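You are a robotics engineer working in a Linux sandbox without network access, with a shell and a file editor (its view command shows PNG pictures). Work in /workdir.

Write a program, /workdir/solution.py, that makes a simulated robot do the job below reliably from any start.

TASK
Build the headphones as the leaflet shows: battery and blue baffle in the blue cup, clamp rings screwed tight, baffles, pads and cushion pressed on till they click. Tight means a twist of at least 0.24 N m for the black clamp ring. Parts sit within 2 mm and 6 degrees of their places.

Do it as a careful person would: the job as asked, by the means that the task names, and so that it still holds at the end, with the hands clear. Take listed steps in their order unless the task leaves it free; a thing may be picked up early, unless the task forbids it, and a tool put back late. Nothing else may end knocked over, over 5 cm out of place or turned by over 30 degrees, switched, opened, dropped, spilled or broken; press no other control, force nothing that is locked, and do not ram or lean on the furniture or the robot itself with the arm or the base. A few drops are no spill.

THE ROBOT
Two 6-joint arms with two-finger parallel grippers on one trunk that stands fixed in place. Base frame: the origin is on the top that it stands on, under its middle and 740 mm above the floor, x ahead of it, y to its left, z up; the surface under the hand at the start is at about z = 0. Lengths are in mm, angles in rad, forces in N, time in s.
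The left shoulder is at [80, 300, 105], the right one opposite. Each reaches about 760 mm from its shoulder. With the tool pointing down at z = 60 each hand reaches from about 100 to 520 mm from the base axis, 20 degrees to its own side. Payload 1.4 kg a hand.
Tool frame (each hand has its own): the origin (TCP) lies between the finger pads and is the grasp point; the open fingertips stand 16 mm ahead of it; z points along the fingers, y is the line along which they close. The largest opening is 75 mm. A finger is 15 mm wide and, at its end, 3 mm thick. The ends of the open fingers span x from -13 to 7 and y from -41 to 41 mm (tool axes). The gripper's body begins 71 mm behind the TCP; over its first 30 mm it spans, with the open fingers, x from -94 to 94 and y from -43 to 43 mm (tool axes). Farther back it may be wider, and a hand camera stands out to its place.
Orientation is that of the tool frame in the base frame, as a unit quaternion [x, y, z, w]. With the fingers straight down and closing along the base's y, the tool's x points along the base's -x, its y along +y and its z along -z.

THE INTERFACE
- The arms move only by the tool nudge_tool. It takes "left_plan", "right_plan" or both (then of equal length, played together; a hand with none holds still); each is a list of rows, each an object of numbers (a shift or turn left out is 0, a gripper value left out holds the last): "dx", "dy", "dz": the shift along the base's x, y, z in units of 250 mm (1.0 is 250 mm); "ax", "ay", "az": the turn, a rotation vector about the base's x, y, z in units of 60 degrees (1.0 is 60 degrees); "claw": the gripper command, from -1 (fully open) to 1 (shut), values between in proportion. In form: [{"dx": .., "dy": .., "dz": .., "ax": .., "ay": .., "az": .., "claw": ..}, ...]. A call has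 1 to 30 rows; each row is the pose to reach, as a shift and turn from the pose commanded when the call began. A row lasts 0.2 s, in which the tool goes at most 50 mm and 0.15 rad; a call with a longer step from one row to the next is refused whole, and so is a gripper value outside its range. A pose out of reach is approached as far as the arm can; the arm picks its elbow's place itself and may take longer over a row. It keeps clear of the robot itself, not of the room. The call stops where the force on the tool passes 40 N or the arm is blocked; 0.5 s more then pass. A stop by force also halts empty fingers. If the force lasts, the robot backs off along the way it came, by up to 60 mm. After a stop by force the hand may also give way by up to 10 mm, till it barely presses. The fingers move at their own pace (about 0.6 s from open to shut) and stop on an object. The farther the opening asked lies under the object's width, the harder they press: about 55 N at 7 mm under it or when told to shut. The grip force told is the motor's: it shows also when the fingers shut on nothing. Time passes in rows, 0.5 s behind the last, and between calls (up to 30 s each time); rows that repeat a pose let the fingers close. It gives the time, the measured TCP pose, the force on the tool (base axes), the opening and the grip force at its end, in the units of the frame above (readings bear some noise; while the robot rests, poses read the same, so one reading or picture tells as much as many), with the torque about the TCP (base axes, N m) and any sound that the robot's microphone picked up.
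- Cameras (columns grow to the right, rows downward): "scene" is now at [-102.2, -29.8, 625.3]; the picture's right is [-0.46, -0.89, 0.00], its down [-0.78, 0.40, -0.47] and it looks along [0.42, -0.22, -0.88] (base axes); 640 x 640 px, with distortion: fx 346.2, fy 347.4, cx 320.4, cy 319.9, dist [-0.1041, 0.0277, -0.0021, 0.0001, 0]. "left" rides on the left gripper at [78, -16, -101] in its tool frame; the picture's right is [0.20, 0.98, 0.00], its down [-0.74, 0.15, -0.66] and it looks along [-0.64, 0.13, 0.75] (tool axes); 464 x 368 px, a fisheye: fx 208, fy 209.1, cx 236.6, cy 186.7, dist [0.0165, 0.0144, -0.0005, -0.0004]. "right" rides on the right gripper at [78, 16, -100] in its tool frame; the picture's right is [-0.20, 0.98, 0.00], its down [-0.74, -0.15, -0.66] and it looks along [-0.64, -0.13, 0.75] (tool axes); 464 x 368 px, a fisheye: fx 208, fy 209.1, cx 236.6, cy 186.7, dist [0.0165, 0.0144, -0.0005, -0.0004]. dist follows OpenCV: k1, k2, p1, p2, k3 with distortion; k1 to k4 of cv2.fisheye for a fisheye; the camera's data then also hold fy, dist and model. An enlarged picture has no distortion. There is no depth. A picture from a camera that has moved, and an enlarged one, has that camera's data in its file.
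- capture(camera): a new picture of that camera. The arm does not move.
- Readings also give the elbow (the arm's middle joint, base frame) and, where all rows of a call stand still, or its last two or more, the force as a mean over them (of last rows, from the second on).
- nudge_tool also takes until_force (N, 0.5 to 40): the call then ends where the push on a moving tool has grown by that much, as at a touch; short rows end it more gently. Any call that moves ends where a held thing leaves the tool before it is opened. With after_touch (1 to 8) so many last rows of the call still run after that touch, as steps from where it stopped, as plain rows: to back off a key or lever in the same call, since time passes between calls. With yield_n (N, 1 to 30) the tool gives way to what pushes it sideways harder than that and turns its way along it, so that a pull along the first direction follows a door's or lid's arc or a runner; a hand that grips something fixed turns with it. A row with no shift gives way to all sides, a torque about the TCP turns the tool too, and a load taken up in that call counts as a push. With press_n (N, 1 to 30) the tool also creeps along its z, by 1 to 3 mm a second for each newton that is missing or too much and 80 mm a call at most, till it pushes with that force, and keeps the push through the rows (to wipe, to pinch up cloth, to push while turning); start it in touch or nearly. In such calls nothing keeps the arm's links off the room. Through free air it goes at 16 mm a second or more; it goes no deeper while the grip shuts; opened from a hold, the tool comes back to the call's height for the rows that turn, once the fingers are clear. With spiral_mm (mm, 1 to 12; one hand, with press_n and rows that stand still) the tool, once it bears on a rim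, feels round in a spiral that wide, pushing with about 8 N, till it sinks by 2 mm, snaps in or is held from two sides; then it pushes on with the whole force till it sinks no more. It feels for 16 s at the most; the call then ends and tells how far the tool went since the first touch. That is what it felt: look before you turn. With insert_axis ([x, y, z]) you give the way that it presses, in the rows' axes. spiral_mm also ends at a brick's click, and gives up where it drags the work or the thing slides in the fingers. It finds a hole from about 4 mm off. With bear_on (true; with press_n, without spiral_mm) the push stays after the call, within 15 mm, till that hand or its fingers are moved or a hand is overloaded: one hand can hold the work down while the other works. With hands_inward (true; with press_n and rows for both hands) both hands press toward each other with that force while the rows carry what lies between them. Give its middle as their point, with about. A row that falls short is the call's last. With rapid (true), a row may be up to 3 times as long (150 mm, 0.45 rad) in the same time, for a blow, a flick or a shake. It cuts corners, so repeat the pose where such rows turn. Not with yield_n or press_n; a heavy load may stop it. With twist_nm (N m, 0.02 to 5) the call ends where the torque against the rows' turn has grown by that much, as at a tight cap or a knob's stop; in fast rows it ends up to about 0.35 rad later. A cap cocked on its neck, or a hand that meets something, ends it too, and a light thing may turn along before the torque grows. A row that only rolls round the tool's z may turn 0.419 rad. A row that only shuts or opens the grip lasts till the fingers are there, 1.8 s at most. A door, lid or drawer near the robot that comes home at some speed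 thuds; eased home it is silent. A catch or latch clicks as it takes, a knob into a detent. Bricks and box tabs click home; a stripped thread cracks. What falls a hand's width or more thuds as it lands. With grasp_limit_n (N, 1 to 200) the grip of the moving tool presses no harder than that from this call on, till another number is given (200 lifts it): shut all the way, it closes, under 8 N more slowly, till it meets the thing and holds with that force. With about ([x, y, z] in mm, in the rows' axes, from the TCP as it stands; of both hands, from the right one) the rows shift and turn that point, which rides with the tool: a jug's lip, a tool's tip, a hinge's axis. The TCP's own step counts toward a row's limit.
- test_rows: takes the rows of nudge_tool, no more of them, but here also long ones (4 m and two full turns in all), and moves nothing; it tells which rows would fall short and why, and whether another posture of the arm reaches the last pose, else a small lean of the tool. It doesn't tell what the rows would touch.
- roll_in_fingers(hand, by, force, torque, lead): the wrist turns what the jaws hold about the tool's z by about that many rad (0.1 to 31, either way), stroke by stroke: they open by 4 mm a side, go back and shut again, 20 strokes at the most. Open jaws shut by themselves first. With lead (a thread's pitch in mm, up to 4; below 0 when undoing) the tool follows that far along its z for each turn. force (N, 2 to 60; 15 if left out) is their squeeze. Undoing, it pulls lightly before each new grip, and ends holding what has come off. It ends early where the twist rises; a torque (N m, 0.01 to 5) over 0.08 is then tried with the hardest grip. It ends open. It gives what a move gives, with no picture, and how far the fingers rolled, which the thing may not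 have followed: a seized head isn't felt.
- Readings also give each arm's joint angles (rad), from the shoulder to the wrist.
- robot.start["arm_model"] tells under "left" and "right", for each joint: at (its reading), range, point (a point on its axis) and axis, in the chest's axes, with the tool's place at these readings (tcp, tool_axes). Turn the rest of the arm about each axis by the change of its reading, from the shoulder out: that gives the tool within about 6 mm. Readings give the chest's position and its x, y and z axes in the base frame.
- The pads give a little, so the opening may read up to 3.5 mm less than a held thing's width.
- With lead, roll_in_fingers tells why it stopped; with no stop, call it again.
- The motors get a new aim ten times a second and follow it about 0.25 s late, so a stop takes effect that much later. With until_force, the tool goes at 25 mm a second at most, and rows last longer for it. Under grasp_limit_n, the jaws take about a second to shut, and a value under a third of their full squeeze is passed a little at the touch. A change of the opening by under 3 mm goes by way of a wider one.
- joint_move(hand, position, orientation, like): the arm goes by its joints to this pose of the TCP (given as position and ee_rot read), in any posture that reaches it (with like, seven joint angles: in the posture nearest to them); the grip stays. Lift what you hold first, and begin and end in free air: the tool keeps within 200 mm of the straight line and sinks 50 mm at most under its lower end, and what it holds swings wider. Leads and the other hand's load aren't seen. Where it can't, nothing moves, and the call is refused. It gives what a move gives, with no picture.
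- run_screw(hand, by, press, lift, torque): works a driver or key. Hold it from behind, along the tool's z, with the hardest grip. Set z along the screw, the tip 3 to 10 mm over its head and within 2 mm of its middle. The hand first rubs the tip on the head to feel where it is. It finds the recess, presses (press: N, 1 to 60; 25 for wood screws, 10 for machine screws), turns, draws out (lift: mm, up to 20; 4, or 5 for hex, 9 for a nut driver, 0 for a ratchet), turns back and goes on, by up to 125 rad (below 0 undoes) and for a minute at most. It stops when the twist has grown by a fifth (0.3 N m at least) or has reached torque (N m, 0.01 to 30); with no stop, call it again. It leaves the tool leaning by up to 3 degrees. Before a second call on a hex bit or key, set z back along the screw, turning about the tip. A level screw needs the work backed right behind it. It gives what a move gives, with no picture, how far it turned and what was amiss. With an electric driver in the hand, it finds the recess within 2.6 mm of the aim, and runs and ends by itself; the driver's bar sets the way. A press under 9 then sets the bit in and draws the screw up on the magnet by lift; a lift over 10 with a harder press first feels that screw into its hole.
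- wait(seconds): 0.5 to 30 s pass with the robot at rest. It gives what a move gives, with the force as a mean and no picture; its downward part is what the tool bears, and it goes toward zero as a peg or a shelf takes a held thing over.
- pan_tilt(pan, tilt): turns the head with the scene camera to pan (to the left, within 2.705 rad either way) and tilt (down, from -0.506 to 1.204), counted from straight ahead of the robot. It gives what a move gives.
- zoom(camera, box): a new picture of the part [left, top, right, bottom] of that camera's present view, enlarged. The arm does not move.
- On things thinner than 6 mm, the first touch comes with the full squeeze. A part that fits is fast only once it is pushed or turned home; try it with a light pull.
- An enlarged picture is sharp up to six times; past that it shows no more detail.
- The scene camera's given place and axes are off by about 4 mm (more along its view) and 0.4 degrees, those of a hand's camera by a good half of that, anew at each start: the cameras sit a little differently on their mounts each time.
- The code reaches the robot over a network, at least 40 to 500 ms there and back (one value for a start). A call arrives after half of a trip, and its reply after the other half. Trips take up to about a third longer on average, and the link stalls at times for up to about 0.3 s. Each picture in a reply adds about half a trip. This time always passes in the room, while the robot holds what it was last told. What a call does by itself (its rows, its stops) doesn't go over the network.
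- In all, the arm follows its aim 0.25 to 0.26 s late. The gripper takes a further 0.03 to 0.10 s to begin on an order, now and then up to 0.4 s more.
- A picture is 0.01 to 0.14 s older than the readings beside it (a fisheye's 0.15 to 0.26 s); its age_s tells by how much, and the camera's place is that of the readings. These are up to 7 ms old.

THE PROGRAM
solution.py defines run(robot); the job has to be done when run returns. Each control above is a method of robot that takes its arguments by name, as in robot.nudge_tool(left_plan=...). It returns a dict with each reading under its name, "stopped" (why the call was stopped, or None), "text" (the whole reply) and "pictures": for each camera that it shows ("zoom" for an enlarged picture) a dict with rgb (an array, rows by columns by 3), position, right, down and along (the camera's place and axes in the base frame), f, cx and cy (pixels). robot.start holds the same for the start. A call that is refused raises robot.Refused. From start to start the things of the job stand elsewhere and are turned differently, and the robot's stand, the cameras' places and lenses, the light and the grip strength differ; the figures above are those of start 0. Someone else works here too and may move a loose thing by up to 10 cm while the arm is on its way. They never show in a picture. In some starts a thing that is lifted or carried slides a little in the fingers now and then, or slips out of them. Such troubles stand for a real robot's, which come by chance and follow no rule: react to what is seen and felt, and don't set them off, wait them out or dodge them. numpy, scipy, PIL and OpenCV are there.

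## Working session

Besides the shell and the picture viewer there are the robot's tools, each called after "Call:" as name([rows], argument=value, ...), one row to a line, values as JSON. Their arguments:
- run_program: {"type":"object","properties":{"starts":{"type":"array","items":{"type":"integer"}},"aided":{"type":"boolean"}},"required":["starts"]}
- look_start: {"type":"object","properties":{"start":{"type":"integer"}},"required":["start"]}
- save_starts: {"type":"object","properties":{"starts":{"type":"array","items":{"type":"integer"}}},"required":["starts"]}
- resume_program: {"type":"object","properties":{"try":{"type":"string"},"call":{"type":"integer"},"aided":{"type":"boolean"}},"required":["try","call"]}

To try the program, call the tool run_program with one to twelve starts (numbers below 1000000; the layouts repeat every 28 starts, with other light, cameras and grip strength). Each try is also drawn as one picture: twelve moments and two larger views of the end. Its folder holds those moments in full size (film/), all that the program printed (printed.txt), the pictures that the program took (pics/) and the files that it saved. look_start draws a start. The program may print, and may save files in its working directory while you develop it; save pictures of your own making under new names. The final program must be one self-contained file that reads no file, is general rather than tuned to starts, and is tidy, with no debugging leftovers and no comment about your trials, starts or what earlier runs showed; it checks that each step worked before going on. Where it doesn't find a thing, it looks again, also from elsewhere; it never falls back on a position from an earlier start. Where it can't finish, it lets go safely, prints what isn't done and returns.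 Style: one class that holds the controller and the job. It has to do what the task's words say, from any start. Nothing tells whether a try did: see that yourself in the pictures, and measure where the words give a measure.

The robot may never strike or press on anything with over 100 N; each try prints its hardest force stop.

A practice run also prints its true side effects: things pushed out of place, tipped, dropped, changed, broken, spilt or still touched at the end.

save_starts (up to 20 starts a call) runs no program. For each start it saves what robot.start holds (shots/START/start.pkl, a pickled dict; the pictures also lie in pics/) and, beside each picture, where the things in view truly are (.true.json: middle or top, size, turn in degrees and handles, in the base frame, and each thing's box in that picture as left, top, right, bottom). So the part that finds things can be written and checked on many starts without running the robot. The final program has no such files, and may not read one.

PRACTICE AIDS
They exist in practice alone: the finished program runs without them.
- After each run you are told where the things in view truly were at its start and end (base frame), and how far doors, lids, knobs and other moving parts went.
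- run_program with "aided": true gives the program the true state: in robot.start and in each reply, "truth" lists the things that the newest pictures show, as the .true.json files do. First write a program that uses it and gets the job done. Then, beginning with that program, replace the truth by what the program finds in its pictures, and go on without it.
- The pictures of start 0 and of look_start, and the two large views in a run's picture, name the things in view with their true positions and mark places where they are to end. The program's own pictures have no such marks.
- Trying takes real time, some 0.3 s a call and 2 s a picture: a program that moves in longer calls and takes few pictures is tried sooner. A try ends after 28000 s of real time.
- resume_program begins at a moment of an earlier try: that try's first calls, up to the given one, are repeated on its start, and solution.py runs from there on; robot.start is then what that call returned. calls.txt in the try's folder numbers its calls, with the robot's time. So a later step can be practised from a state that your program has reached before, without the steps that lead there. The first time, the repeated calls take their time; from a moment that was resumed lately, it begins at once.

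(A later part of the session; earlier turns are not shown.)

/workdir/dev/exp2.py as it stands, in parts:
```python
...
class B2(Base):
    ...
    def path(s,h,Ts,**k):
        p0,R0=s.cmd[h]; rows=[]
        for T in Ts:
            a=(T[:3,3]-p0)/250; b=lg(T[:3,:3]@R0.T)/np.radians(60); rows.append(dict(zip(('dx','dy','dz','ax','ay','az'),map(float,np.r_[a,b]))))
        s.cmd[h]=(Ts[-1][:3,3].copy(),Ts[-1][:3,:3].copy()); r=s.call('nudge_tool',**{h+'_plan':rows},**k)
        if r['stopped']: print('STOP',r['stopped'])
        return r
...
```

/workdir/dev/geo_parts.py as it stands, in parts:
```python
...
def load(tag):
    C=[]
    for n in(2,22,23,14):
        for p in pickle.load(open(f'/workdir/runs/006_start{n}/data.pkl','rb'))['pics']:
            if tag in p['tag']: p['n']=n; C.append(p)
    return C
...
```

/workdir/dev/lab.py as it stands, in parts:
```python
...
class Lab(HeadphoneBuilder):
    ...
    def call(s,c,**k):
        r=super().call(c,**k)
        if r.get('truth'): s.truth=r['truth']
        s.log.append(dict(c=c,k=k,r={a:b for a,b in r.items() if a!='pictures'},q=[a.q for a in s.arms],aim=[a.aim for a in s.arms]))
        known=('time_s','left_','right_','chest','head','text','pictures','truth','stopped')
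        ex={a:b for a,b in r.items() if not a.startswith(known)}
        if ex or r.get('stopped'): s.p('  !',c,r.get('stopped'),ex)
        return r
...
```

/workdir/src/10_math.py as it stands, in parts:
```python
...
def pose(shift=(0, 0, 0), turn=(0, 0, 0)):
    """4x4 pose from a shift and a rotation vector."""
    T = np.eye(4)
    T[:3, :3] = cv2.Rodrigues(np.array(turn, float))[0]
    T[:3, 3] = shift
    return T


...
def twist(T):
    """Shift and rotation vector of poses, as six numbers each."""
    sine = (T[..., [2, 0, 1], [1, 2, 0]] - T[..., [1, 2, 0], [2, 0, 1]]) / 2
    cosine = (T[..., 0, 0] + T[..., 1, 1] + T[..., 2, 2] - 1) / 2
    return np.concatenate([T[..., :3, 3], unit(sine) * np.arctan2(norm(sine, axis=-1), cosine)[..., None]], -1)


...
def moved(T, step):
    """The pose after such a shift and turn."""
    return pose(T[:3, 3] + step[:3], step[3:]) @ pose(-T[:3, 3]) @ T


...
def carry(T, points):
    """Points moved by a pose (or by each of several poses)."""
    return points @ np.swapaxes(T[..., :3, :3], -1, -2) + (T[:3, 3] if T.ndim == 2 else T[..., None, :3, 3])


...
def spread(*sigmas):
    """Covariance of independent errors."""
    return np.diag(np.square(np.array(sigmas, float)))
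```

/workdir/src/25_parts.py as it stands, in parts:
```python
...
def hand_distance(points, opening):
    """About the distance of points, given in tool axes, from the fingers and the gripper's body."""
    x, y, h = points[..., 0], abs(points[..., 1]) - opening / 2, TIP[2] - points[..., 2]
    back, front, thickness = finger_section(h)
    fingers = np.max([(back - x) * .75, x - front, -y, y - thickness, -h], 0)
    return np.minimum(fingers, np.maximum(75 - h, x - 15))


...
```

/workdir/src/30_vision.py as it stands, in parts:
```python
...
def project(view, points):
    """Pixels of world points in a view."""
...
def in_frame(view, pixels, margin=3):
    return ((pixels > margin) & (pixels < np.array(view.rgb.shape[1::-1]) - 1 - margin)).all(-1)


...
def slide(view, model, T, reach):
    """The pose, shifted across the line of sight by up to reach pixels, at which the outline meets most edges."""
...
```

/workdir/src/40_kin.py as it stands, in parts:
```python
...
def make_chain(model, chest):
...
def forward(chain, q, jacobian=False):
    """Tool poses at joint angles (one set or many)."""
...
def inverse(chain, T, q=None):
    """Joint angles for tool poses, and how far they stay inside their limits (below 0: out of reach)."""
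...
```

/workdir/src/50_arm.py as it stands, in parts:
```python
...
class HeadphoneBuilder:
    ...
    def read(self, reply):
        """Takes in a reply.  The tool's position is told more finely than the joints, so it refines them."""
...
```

```bash
cd /workdir/runs; cat 008_start2/log.txt | cut -c1-200; grep -v '^.*      fix' 008_start0/log.txt | cut -c1-200|head -14;  head -12 008_start9/log.txt | cut -c1-200; cat 008_start2/printed.txt; head -8 008_start2/calls.txt
```

```text
[2 1]   ! zoom None {'2.57 times; it has an f, cx and cy of its own': ''}
[2 1] fingers True [ 81.22 -16.6  -99.27]
[4 2]   ! zoom None {'2.55 times; it has an f, cx and cy of its own': ''}
[4 2] fingers False [  78.45   16.15 -100.56]
[5 6]   ! nudge_tool None {"left joints allow a turn about the tool's z of": [2.094, -2.094]}
[6 6]   ! zoom None {'1.88 times; it has an f, cx and cy of its own': ''}
[6 6] fix left blue True [-0.04 -7.95  0.23  0.14 -4.11  1.61] [ 0.79 -0.48  0.06 -2.67  2.59  2.34 -9.81 -2.47 -0.2   0.09 -0.11  0.03 -0.04 -0.05 -0.  ]
[7 9]   ! nudge_tool None {"left joints allow a turn about the tool's z of": [2.967, -1.222]}
[8 9]   ! zoom None {'2.81 times; it has an f, cx and cy of its own': ''}
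[8 9] fix left blue True [-0.12  0.33  0.33  0.07 -0.2  -0.17] [  0.8   -0.46  -0.01  -2.72   2.68   2.17 -10.49  -2.34  -0.11  -0.04   0.12  -0.19  -0.02  -0.08   0.  ]
[9 14]   ! nudge_tool None {"left joints allow a turn about the tool's z of": [2.094, -2.094]}
[10 14]   ! zoom None {'2.45 times; it has an f, cx and cy of its own': ''}
[10 14] fix left red True [ 0.73  1.34 -1.99  0.5  -0.08 -0.5 ] [ 0.78 -0.65  0.32 -2.63  2.69  1.61 -9.01 -3.57 -0.4   0.97  0.4   0.81 -0.13  0.12  0.06]
[11 17]   ! nudge_tool None {"left joints allow a turn about the tool's z of": [1.222, -2.967]}
[12 17]   ! zoom None {'2.78 times; it has an f, cx and cy of its own': ''}
[12 17] fix left red True [ 0.06  0.05 -2.99  0.16 -0.08  0.44] [  0.46   0.02  -0.16  -2.78   2.71   1.74 -12.19  -3.07   0.59   0.26   0.22   1.5   -0.06   0.13   0.  ]
[13 20]   ! nudge_tool None {"left joints allow a turn about the tool's z of": [0.873, -3.316]}
[14 20]   ! zoom None {'2.53 times; it has an f, cx and cy of its own': ''}
[14 20] fix left blue True [-1.1  -0.59  1.05 -0.23 -0.08  0.14] [  0.26   0.12  -0.26  -2.81   2.66   1.68 -13.56  -3.56   0.91  -0.73  -0.77  -0.54  -0.07  -0.16   0.02]
[15 24]   ! nudge_tool None {"left joints allow a turn about the tool's z of": [2.094, -2.269]}
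[16 24]   ! zoom None {'2.68 times; it has an f, cx and cy of its own': ''}
[16 24] fix left blue True [ 0.59  0.01  0.54 -0.12 -0.21 -0.02] [  0.31   0.09  -0.27  -2.81   2.67   1.71 -13.35  -3.32   0.8   -0.35   0.28  -0.48  -0.02  -0.2   -0.  ]
[16 24] skip 6
[17 29]   ! nudge_tool None {"left joints allow a turn about the tool's z of": [3.665, -0.524]}
[18 29]   ! zoom None {'2.68 times; it has an f, cx and cy of its own': ''}
[18 29] fix left blue True [-0.13 -0.34  0.84  0.07 -0.17  0.01] [  0.29   0.11  -0.29  -2.83   2.68   1.7  -13.55  -3.38   0.94   0.33  -0.09  -0.72   0.09  -0.14   0.  ]
[19 35]   ! nudge_tool None {"left joints allow a turn about the tool's z of": [2.094, -2.269]}
[20 35]   ! zoom None {'2.67 times; it has an f, cx and cy of its own': ''}
[20 35] fix left blue True [ 0.61  0.06  0.33 -0.12 -0.17 -0.06] [  0.34   0.08  -0.29  -2.83   2.68   1.68 -13.34  -3.2    0.86  -0.37   0.34  -0.29  -0.    -0.18  -0.  ]
[21 38]   ! nudge_tool None {"left joints allow a turn about the tool's z of": [1.047, -3.142]}
[22 40]   ! nudge_tool None {"left joints allow a turn about the tool's z of": [1.047, -3.142]}
[23 41]   ! nudge_tool None {"left joints allow a turn about the tool's z of": [1.047, -3.142]}
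[24 42]   ! nudge_tool None {"left joints allow a turn about the tool's z of": [1.047, -3.142]}
[25 43]   ! nudge_tool None {"left joints allow a turn about the tool's z of": [1.047, -3.142]}
[25 43] [-0.1  1.5  0.2] [-2.  4. -5.  9.  1. -5.] [-1.2  0.3  0.4] [-0.4  0.5  0.5] [-0.3  0.9  0.2] [-2.  1. -2.  5. -1.  0.]
[26 43]   ! zoom None {'2.49 times; it has an f, cx and cy of its own': ''}
[26 43]       fix [-0.99 -0.09 -0.08  0.07 -0.07  0.15]
[27 48]   ! nudge_tool None {"left joints allow a turn about the tool's z of": [2.443, -1.745]}
[28 50]   ! nudge_tool None {"left joints allow a turn about the tool's z of": [2.443, -1.745]}
[29 51]   ! nudge_tool None {"left joints allow a turn about the tool's z of": [2.443, -1.745]}
[30 52]   ! nudge_tool None {"left joints allow a turn about the tool's z of": [2.443, -1.745]}
[31 53]   ! nudge_tool None {"left joints allow a turn about the tool's z of": [2.443, -1.745]}
[31 53] [-1.8  0.2 -1.9] [ 4.  2.  6. -2.  2. -1.] [-0.7  0.3  0.6] [0.6 0.  0.1] [-0.5 -0.2  0.4] [ 3.  4. -6.  7.  2. -1.]
[32 53]   ! zoom None {'2.54 times; it has an f, cx and cy of its own': ''}
[32 53]       fix [ 0.29  0.77  0.15 -0.02 -0.08  0.06]
[33 58]   ! nudge_tool None {"left joints allow a turn about the tool's z of": [1.047, -3.142]}
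[34 59]   ! nudge_tool None {"left joints allow a turn about the tool's z of": [1.047, -3.142]}
[35 60]   ! nudge_tool None {"left joints allow a turn about the tool's z of": [1.047, -3.142]}
[36 61]   ! nudge_tool None {"left joints allow a turn about the tool's z of": [1.047, -3.142]}
[37 62]   ! nudge_tool None {"left joints allow a turn about the tool's z of": [1.047, -3.142]}
[37 62] [-0.9  1.7 -1.7] [-2.  0.  7. -3.  0.  0.] [-1.9 -0.3 -0.5] [ 2.2 -1.   1. ] [-1.4  2.2 -1.6] [-2.  0.  7.  1.  0.  0.]
[38 62]   ! zoom None {'2.62 times; it has an f, cx and cy of its own': ''}
[38 62]       fix [-0.71 -0.48 -0.36 -0.   -0.02 -0.02]
[39 64]   ! nudge_tool None {"left joints allow a turn about the tool's z of": [1.396, -2.793]}
[40 66]   ! nudge_tool None {"left joints allow a turn about the tool's z of": [1.396, -2.793]}
[41 67]   ! nudge_tool None {"left joints allow a turn about the tool's z of": [1.396, -2.793]}
[42 68]   ! nudge_tool None {"left joints allow a turn about the tool's z of": [1.396, -2.793]}
[43 69]   ! nudge_tool None {"left joints allow a turn about the tool's z of": [1.396, -2.793]}
[43 69] [-0.5  0.6 -1.2] [-1.  5. -0.  2.  0.  0.] [-0.8  0.5 -1. ] [ 1.  -0.6  1.2] [ 0.2 -0.3  0.1] [-1. -1.  0. -2. -3.  1.]
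[44 69]   ! zoom None {'2.49 times; it has an f, cx and cy of its own': ''}
[44 69]       fix [-0.24  0.41  0.07  0.09  0.03  0.04]
[45 72]   ! nudge_tool None {"left joints allow a turn about the tool's z of": [1.92, -2.269]}
[46 73]   ! nudge_tool None {"left joints allow a turn about the tool's z of": [1.92, -2.269]}
[47 74]   ! nudge_tool None {"left joints allow a turn about the tool's z of": [1.92, -2.269]}
[48 76]   ! nudge_tool None {"left joints allow a turn about the tool's z of": [1.92, -2.443]}
[49 77]   ! nudge_tool None {"left joints allow a turn about the tool's z of": [1.92, -2.269]}
[49 77] [-0.4  2.1 -1.3] [-5.  1.  5. -1. -1. -2.] [ 0.3 -0.1  0.6] [-0.8 -0.1 -0.5] [ 1.  -0.6  0.7] [-0. -4.  1. -5.  1.  4.]
[50 77]   ! zoom None {'2.50 times; it has an f, cx and cy of its own': ''}
[50 77]       fix [ 0.51  0.52  0.04 -0.03  0.   -0.02]
[51 79]   ! nudge_tool None {"left joints allow a turn about the tool's z of": [2.269, -1.92]}
[52 81]   ! nudge_tool None {"left joints allow a turn about the tool's z of": [2.269, -1.92]}
[53 82]   ! nudge_tool None {"left joints allow a turn about the tool's z of": [2.269, -1.92]}
[54 83]   ! nudge_tool None {"left joints allow a turn about the tool's z of": [2.269, -1.92]}
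[55 84]   ! nudge_tool None {"left joints allow a turn about the tool's z of": [2.269, -1.92]}
[55 84] [-1.1 -0.1 -0.8] [ 3.  4. -1.  3.  2.  1.] [-1.4  0.9 -1.8] [ 0.2 -1.  -0. ] [-1.5  1.4 -0.3] [-2. -1.  3.  4. -2. -1.]
[56 84]   ! zoom None {'2.64 times; it has an f, cx and cy of its own': ''}
[56 84]       fix [-0.43 -1.08  0.26 -0.01 -0.12  0.02]
[57 87]   ! nudge_tool None {"left joints allow a turn about the tool's z of": [2.967, -1.222]}
[58 88]   ! nudge_tool None {"left joints allow a turn about the tool's z of": [2.967, -1.222]}
[59 90]   ! nudge_tool None {"left joints allow a turn about the tool's z of": [2.967, -1.222]}
[60 91]   ! nudge_tool None {"left joints allow a turn about the tool's z of": [2.967, -1.222]}
[61 92]   ! nudge_tool None {"left joints allow a turn about the tool's z of": [2.967, -1.222]}
[61 92] [-1.2  0.1 -1.4] [2. 3. 2. 1. 1. 4.] [ 0.7  0.4 -0.4] [-0.4 -0.8  0.9] [-0.   0.9 -0.1] [-1.  0.  0.  2.  3.  3.]
[62 92]   ! zoom None {'2.58 times; it has an f, cx and cy of its own': ''}
[62 92]       fix [-0.4   0.13  0.23 -0.11  0.01  0.02]
[63 96]   ! nudge_tool None {"left joints allow a turn about the tool's z of": [1.745, -2.443]}
[64 97]   ! nudge_tool None {"left joints allow a turn about the tool's z of": [1.745, -2.443]}
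[65 98]   ! nudge_tool None {"left joints allow a turn about the tool's z of": [1.745, -2.443]}
[66 100]   ! nudge_tool None {"left joints allow a turn about the tool's z of": [1.745, -2.443]}
[67 101]   ! nudge_tool None {"left joints allow a turn about the tool's z of": [1.745, -2.443]}
[67 101] [-1.   0.7 -0.9] [-2.  3.  0.  3. -2.  2.] [-0.2  0.1 -0.9] [0.  0.1 0.8] [ 0.8 -0.9 -0. ] [ 2. -0. -1. -4.  3.  2.]
[68 101]   ! zoom None {'2.52 times; it has an f, cx and cy of its own': ''}
[68 101]       fix [ 0.78  0.49 -0.25  0.06  0.01 -0.07]
[2 1]   ! zoom None {'2.54 times; it has an f, cx and cy of its own': ''}
[2 1] fingers True [ 78.22 -14.9  -95.89]
[4 2]   ! zoom None {'2.56 times; it has an f, cx and cy of its own': ''}
[4 2] fingers True [  79.75   14.14 -102.18]
[5 5]   ! nudge_tool None {"right joints allow a turn about the tool's z of": [2.094, -2.094]}
[6 5]   ! zoom None {'1.89 times; it has an f, cx and cy of its own': ''}
[6 5] fix right blue True [ 1.24 -5.78 -0.13 -1.4   0.97  0.56] [-0.18  0.29 -0.    1.22  0.74 -0.72  3.85 -0.09  0.05 -0.04 -0.03 -0.01 -0.01  0.02 -0.  ]
[7 9]   ! nudge_tool None {"right joints allow a turn about the tool's z of": [2.967, -1.222]}
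[8 9]   ! zoom None {'2.81 times; it has an f, cx and cy of its own': ''}
[8 9] fix right blue True [-0.47 -1.49 -0.36 -0.22  0.22 -1.94] [-0.3   0.28  0.07  1.36  0.74  1.11  5.31 -0.7  -0.01  0.1   0.01  0.18 -0.04  0.09  0.  ]
[9 14]   ! nudge_tool None {"right joints allow a turn about the tool's z of": [2.269, -2.269]}
[10 14]   ! zoom None {'2.43 times; it has an f, cx and cy of its own': ''}
[10 14] fix right red True [-0.5   2.46 -0.29  0.09 -0.08 -0.49] [-0.46 -0.16  0.49  1.4   0.75  1.45  6.81  1.4  -0.13 -0.14  0.79 -0.49  0.03 -0.09 -0.01]
[11 17]   ! nudge_tool None {"right joints allow a turn about the tool's z of": [1.396, -2.967]}
[2 1]   ! zoom None {'2.57 times; it has an f, cx and cy of its own': ''}
[2 1] fingers True [  78.78  -14.89 -101.91]
[4 2]   ! zoom None {'2.54 times; it has an f, cx and cy of its own': ''}
[4 2] fingers True [  77.38   14.46 -102.13]
[5 6]   ! nudge_tool None {"left joints allow a turn about the tool's z of": [2.094, -2.094]}
[6 6]   ! zoom None {'1.89 times; it has an f, cx and cy of its own': ''}
[6 6] fix left blue True [ 3.31  7.41  1.81  3.9   2.14 -0.49] [ 0.1   0.68 -0.32  2.75  3.1  -0.27 10.22 -3.93  0.44 -0.15 -0.01 -0.06 -0.02  0.07  0.  ]
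[7 10]   ! nudge_tool None {"left joints allow a turn about the tool's z of": [2.967, -1.222]}
[8 10]   ! zoom None {'2.78 times; it has an f, cx and cy of its own': ''}
[8 10] fix left blue True [-2.1  -2.65 -0.53  0.26  0.27 -2.65] [ 0.18  0.35  0.02  2.95  3.31 -2.85 11.67 -8.12  0.1   0.47 -0.62  0.14 -0.07  0.05 -0.  ]
[9 15]   ! nudge_tool None {"left joints allow a turn about the tool's z of": [2.269, -2.094]}
[10 15]   ! zoom None {'2.43 times; it has an f, cx and cy of its own': ''}
1 0.8 s joint_move
2 1.0 s zoom
3 2.0 s joint_move
4 2.2 s zoom
5 5.7 s nudge_tool
6 5.8 s zoom
7 9.2 s nudge_tool
8 9.4 s zoom
```

```bash
cd /workdir/dev; python3 - <<'E'
s=open('lab.py').read()
s=s.replace("if not a.startswith(known)}","if not a.startswith(known) and 'joints allow' not in a and 'times; it has' not in a}")
s+='''
def loadrun(name):
    d='/workdir/runs/'+name; D=Record(**pickle.load(open(d+'/data.pkl','rb'))); D.dir=d; D.n=int(name.split('start')[-1].split('_')[0])
    D.chains=[make_chain(D.model[h],np.array([0,0,105.])) for h in('left','right')]; return D
def getv(D,m):
    f=glob.glob(D.dir+'/pics/%03d_*.png'%(m['i']+1))[0]; raw=cv2.imread(f)[...,::-1].copy()
    v=Record(**m); v.raw=raw; v.rgb=cv2.GaussianBlur(raw.astype(np.float32),(0,0),.7); v.blockers=[]
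    if 'tool' in m: v.blockers=[lambda p:hand_distance(carry(inv(m['tool']),p),m['opening'])-.6]
    return v
'''
open('lab.py','w').write(s)
E
ls ../runs/008_start2/pics | sed -n 7,12p; cat > /tmp/a.py <<'E'
import sys; sys.path.insert(0,'/workdir/dev')
from lab import *
for name,ai in(('008_start2',0),('008_start0',1),('008_start9',0)):
    D=loadrun(name); ch=D.chains[ai]; X=[]
    for l0,l in zip(D.log,D.log[1:]):
        if l['c']=='nudge_tool' and len(list(l['k'].values())[0])==2:
            r=list(l['k'].values())[0][-1]; T=moved(l['aim'][ai],np.array([r[k] for k in('dx','dy','dz','ax','ay','az')])*([250]*3+[pi/3]*3))
            qc=inverse(ch,T,l['q'][ai])[0]; X.append([(qc-l0['q'][ai])*1000,(qc-l['q'][ai])*1000])
    X=np.array(X); print(name)
    for j in range(5):
        o=np.argsort(X[:,0,j]); print(' J%d'%(j+1),' '.join('%.0f>%.0f'%tuple(x) for x in X[o,:,j]))
E
python3 /tmp/a.py
```

```text
002_zoom.json
002_zoom.png
004_zoom.json
004_zoom.png
007_zoom.json
007_zoom.png
008_start2
 J1 -8>-4 -8>-1 -7>-3 -7>-2 -7>-4 -7>-2 -6>-3 -5>-4 -4>-2 -4>-2 -3>-2 -2>-1 -0>-2 -0>0 2>2 4>4 5>1 5>1 6>2 6>3 7>3 7>2 7>2 10>4
 J2 -15>-13 -14>-12 -14>-7 -13>-10 -13>-11 -13>-8 -12>-11 -11>-6 -11>-10 -11>-10 -11>-8 -11>-9 -10>-9 -10>-5 3>2 4>3 5>3 6>6 11>10 12>7 12>12 13>11 14>11 14>12
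 J3 -18>-13 -17>-13 -16>-7 -16>-9 -13>-10 -13>-11 -13>-4 -13>-10 -13>-12 -12>-12 -12>-5 -11>-9 -10>-5 2>1 3>3 5>3 10>8 10>4 11>6 12>9 13>9 14>8 14>7 16>3
 J4 -14>-7 -9>-10 -8>-5 -8>-4 -8>-3 -7>-3 -7>-9 -7>-7 -7>-6 -7>-1 -6>-5 -6>-2 -6>-1 -5>0 -5>-3 1>1 1>-3 6>1 7>4 7>3 7>4 8>3 8>3 8>-2
 J5 -10>-3 -9>-6 -7>-3 -7>-1 -6>-5 -6>-3 -6>-4 -5>-1 -4>-0 -3>2 -3>-1 -2>-2 -2>1 1>-0 2>0 4>3 5>4 7>5 7>2 7>2 7>1 8>4 9>1 10>4
008_start0
 J1 -9>-6 -8>-3 -8>-5 -8>-4 -7>-2 -7>-2 -7>-2 -7>-3 -6>-4 -5>-4 -3>-3 -3>-0 1>1 1>0 1>-0 2>-2 3>2 3>4 4>0 4>1 4>1 5>4 5>2 6>5
 J2 -18>-16 -17>-14 -16>-12 -15>-14 -14>-10 -14>-10 -13>-7 -12>-11 -12>-10 -12>-10 -12>-11 -11>-9 -11>-8 -10>-10 -10>-11 -10>-10 -10>-8 -10>-9 -4>-5 6>7 8>6 12>12 12>10 13>9
 J3 -19>-16 -17>-9 -17>-6 -16>-13 -16>-9 -15>-13 -14>-3 -13>-10 -13>-9 -13>-12 -10>-1 -9>-7 -4>-4 -2>-4 -2>-2 -0>-1 4>5 11>6 11>11 11>8 12>4 13>12 18>13 18>11
 J4 -12>-12 -12>-10 -11>-12 -10>-7 -8>-3 -8>-6 -8>-5 -7>-6 -6>-2 -6>-3 -5>-4 -5>-6 -4>2 -2>-1 0>-0 2>1 3>3 3>1 6>1 6>6 8>4 8>7 8>2 10>6
 J5 -8>-6 -8>-5 -7>-5 -6>-3 -3>-4 -3>-3 -2>-1 1>0 1>1 1>0 2>2 2>2 3>3 4>4 5>4 5>1 5>4 5>2 5>4 5>2 5>5 6>6 6>5 7>2
008_start9
 J1 -8>-2 -7>-4 -7>-1 -7>-3 -7>-1 -7>-3 -7>-5 -6>-5 -6>-4 -5>-4 -4>-5 -4>1 -4>-3 -4>-3 -2>-4 1>-2 4>1 4>-1 5>2 7>1 7>2 7>5 7>4 8>1
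 J2 -20>-13 -19>-8 -16>-3 -16>-12 -15>-7 -15>-12 -14>-9 -14>-12 -14>-5 -14>-11 -13>-6 -13>-11 -12>-10 -12>-5 -11>-7 -5>-5 9>4 12>1 13>11 14>6 14>13 14>13 15>9 17>4
 J3 -16>-9 -16>-12 -16>-12 -15>-8 -15>-5 -14>-8 -13>-8 -13>-11 -12>-0 -11>-11 -11>-11 3>5 10>8 10>8 12>7 12>10 12>5 12>10 13>5 13>5 14>12 15>6 15>13 20>11
 J4 -14>-4 -13>-11 -11>-7 -9>-7 -8>-6 -8>1 -8>-4 -7>-7 -7>-6 -7>-6 -7>-7 -6>-6 -6>-7 -6>-3 -6>0 1>2 1>-8 6>1 7>0 7>6 7>1 10>7 11>2 11>3
 J5 -11>-5 -10>-3 -8>-5 -7>-4 -7>-2 -6>-6 -6>-4 -6>-3 -4>-4 -3>-1 -3>-3 -2>-3 0>-2 1>1 1>0 2>1 2>1 3>2 6>5 6>5 6>-1 7>5 7>0 8>2
```

```bash
cd /workdir/dev; cat > /tmp/a.py <<'E'
import sys; sys.path.insert(0,'/workdir/dev')
from lab import *
from scipy.optimize import least_squares
sets=[]
for name,ai in(('008_start2',0),('008_start0',1),('008_start9',0)):
    D=loadrun(name); M=[]
    for m in D.views[2:]:
        v=getv(D,m); best=None
        for c in CUP:
            C=D.frame@pose(CUP_AT[c])
            if not in_frame(v,project(v,C[:3,3]+[0,0,22]),100): continue
            f=fit(v,CUP[c],slide(v,CUP[c],C,100),spread(20,20,20,.1,.1,1e-3)); f=fit(v,CUP[c],f.pose,spread(20,20,20,.1,.1,1e-3),(3,2,1.5))
            if f.score>.8: M.append(Record(q=m['q'],C=C,cam=inv(f.pose)@v.pose,mount=m['mount']))
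    sets.append((D.chains[ai],M))
for p,n,h in(('005_start3',3,0),('005_start4',4,0)): pass
pickle.dump(sets,open('/tmp/sets.pkl','wb'))
def model(ch,q,x): return pose(x[6:9])@forward(ch,q+x[:6])@pose(x[9:12],x[12:15])
for label,sig in(('joints+base',[.03]*3+[.06]*3+[15,15,3]+[.7]*3+[.004]*3),('joints only',[.03]*3+[.06]*3+[.3]*3+[.7]*3+[.004]*3),('joints+tool',[.02]*6+[.3]*3+[4]*3+[.06]*3),('wrist+toolshift',[.02]*3+[.06]*3+[.3]*3+[10]*3+[.004]*3),('all',[.03]*3+[.06]*3+[15,15,3]+[5]*3+[.06]*3)):
    print(label)
    for ch,M in sets:
        def res(x):
            R=np.array([twist(inv(m.C)@model(ch,m.q,x)@m.mount@inv(m.cam)) for m in M]); R[:,:3]+=np.cross(R[:,3:],[0,0,25]); return R[:,:5]*[1,1,1,200,200]
        r=least_squares(lambda y:np.r_[res(y*sig).ravel()/.4,y],np.zeros(15)); x=r.x*sig
        print('  ',len(M),res(x).std(0),x*([57]*6+[1]*6+[57]*3))
E
python3 /tmp/a.py
```

```text
Traceback (most recent call last):
  File "/tmp/a.py", line 8, in <module>
    v=getv(D,m); best=None
  File "/workdir/dev/lab.py", line 31, in getv
    f=glob.glob(D.dir+'/pics/%03d_*.png'%(m['i']+1))[0]; raw=cv2.imread(f)[...,::-1].copy()
      ~~~~~~~~~~~~~~~~~~~~~~~~~~~~~~~~~~~~~~~~~~~~~~^^^
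IndexError: list index out of range
```

```bash
cd /workdir/dev; ls ../runs/008_start2/pics/*.png | xargs -n1 basename | tr '\n' ' '; grep zoom ../runs/008_start2/calls.txt | cut -d' ' -f1 | tr '\n' ' '
```

```text
000_left.png 000_right.png 000_scene.png 002_zoom.png 004_zoom.png 007_zoom.png 009_zoom.png 012_zoom.png 014_zoom.png 017_zoom.png 019_zoom.png 022_zoom.png 025_zoom.png 032_zoom.png 039_zoom.png 046_zoom.png 053_zoom.png 060_zoom.png 067_zoom.png 074_zoom.png 081_zoom.png 2 4 6 8 10 12 14 16 18 20 26 32 38 44 50 56 62 68 
```

```bash
cd /workdir/dev; python3 - <<'E'
s=open('lab.py').read()
s=s.replace("f=glob.glob(D.dir+'/pics/%03d_*.png'%(m['i']+1))[0];","f=sorted(glob.glob(D.dir+'/pics/*.png'),key=lambda f:int(os.path.basename(f).split('_')[0]))[-len(D.views):][[x['i'] for x in D.views].index(m['i'])];")
open('lab.py','w').write(s)
E
python3 /tmp/a.py
```

```text
joints+base
   16 [0.45 0.63 0.55 0.46 0.27] [  0.04   0.35  -0.8   -2.59   2.73   1.44 -15.34  -3.96  -0.95  -0.04  -0.36  -1.21   0.    -0.13   0.02]
   17 [0.37 0.54 0.51 0.57 0.33] [ 0.29 -0.33  1.2   0.95  0.7   0.75  9.26 -0.26  1.22 -0.07 -0.12 -0.88 -0.06 -0.11  0.01]
   17 [0.39 0.53 0.56 0.63 0.37] [ 0.99 -0.69  1.37  2.81  3.26 -2.95 18.15 -6.15 -0.45 -0.2  -0.44 -1.35 -0.19 -0.1   0.05]
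joints only
   16 [0.87 0.5  1.3  0.47 0.34] [ 2.14 -1.6   1.85 -3.23  2.67  1.27 -1.15 -0.41  0.34 -0.76 -0.52 -0.75 -0.04 -0.17  0.04]
   17 [0.68 1.37 0.4  0.58 0.34] [-0.53  0.8  -0.4   1.41  0.65  1.02  2.91  0.34  0.16  0.57 -0.09 -0.2  -0.02 -0.1   0.01]
   17 [1.07 2.3  1.16 0.58 0.56] [ 0.34  2.29 -2.04  3.17  3.13 -3.34  4.71 -3.43 -0.53  1.54 -0.79  0.18 -0.29 -0.03  0.08]
joints+tool
   16 [0.87 0.5  1.28 0.47 0.36] [ 2.13 -1.56  1.94 -3.35  2.67  0.19 -1.18 -0.43  0.27 -0.83 -1.35 -1.43 -0.04 -0.19 -0.98]
   17 [0.67 1.37 0.41 0.59 0.34] [-0.53  0.82 -0.33  1.3   0.65  0.14  2.92  0.33  0.17  0.58  0.62 -0.65 -0.02 -0.11  0.9 ]
   17 [1.08 2.29 1.16 0.58 0.58] [ 0.33  2.3  -2.03  3.14  3.12 -0.43  4.7  -3.43 -0.48  1.59  1.5   0.14 -0.3  -0.04  3.04]
wrist+toolshift
   16 [0.88 0.51 1.27 0.46 0.36] [ 2.13 -1.55  2.04 -3.47  2.67  1.17 -1.18 -0.44  0.31 -0.84 -0.6  -1.86 -0.04 -0.17 -0.  ]
   17 [0.67 1.37 0.4  0.59 0.34] [-0.53  0.82 -0.35  1.34  0.65  1.04  2.92  0.33  0.15  0.59 -0.09 -0.52 -0.02 -0.11  0.  ]
   17 [1.09 2.29 1.16 0.57 0.57] [ 0.33  2.29 -2.1   3.22  3.13 -3.46  4.7  -3.43 -0.51  1.63 -0.93  0.45 -0.29 -0.03  0.02]
all
   16 [0.43 0.63 0.51 0.46 0.28] [ -0.06   0.42  -0.7   -2.75   2.73   0.84 -15.8   -4.34  -2.2   -0.12  -0.8   -3.27   0.    -0.14  -0.55]
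   17 [0.28 0.56 0.52 0.56 0.33] [ 0.32 -0.3   1.4   0.73  0.71  0.42  9.41 -0.37  0.65 -0.13  0.18 -2.43 -0.07 -0.11  0.35]
   17 [0.35 0.53 0.54 0.63 0.39] [ 0.93 -0.65  1.48  2.67  3.25 -1.64 18.01 -6.4  -1.86 -0.28  0.61 -3.38 -0.2  -0.11  1.42]
```

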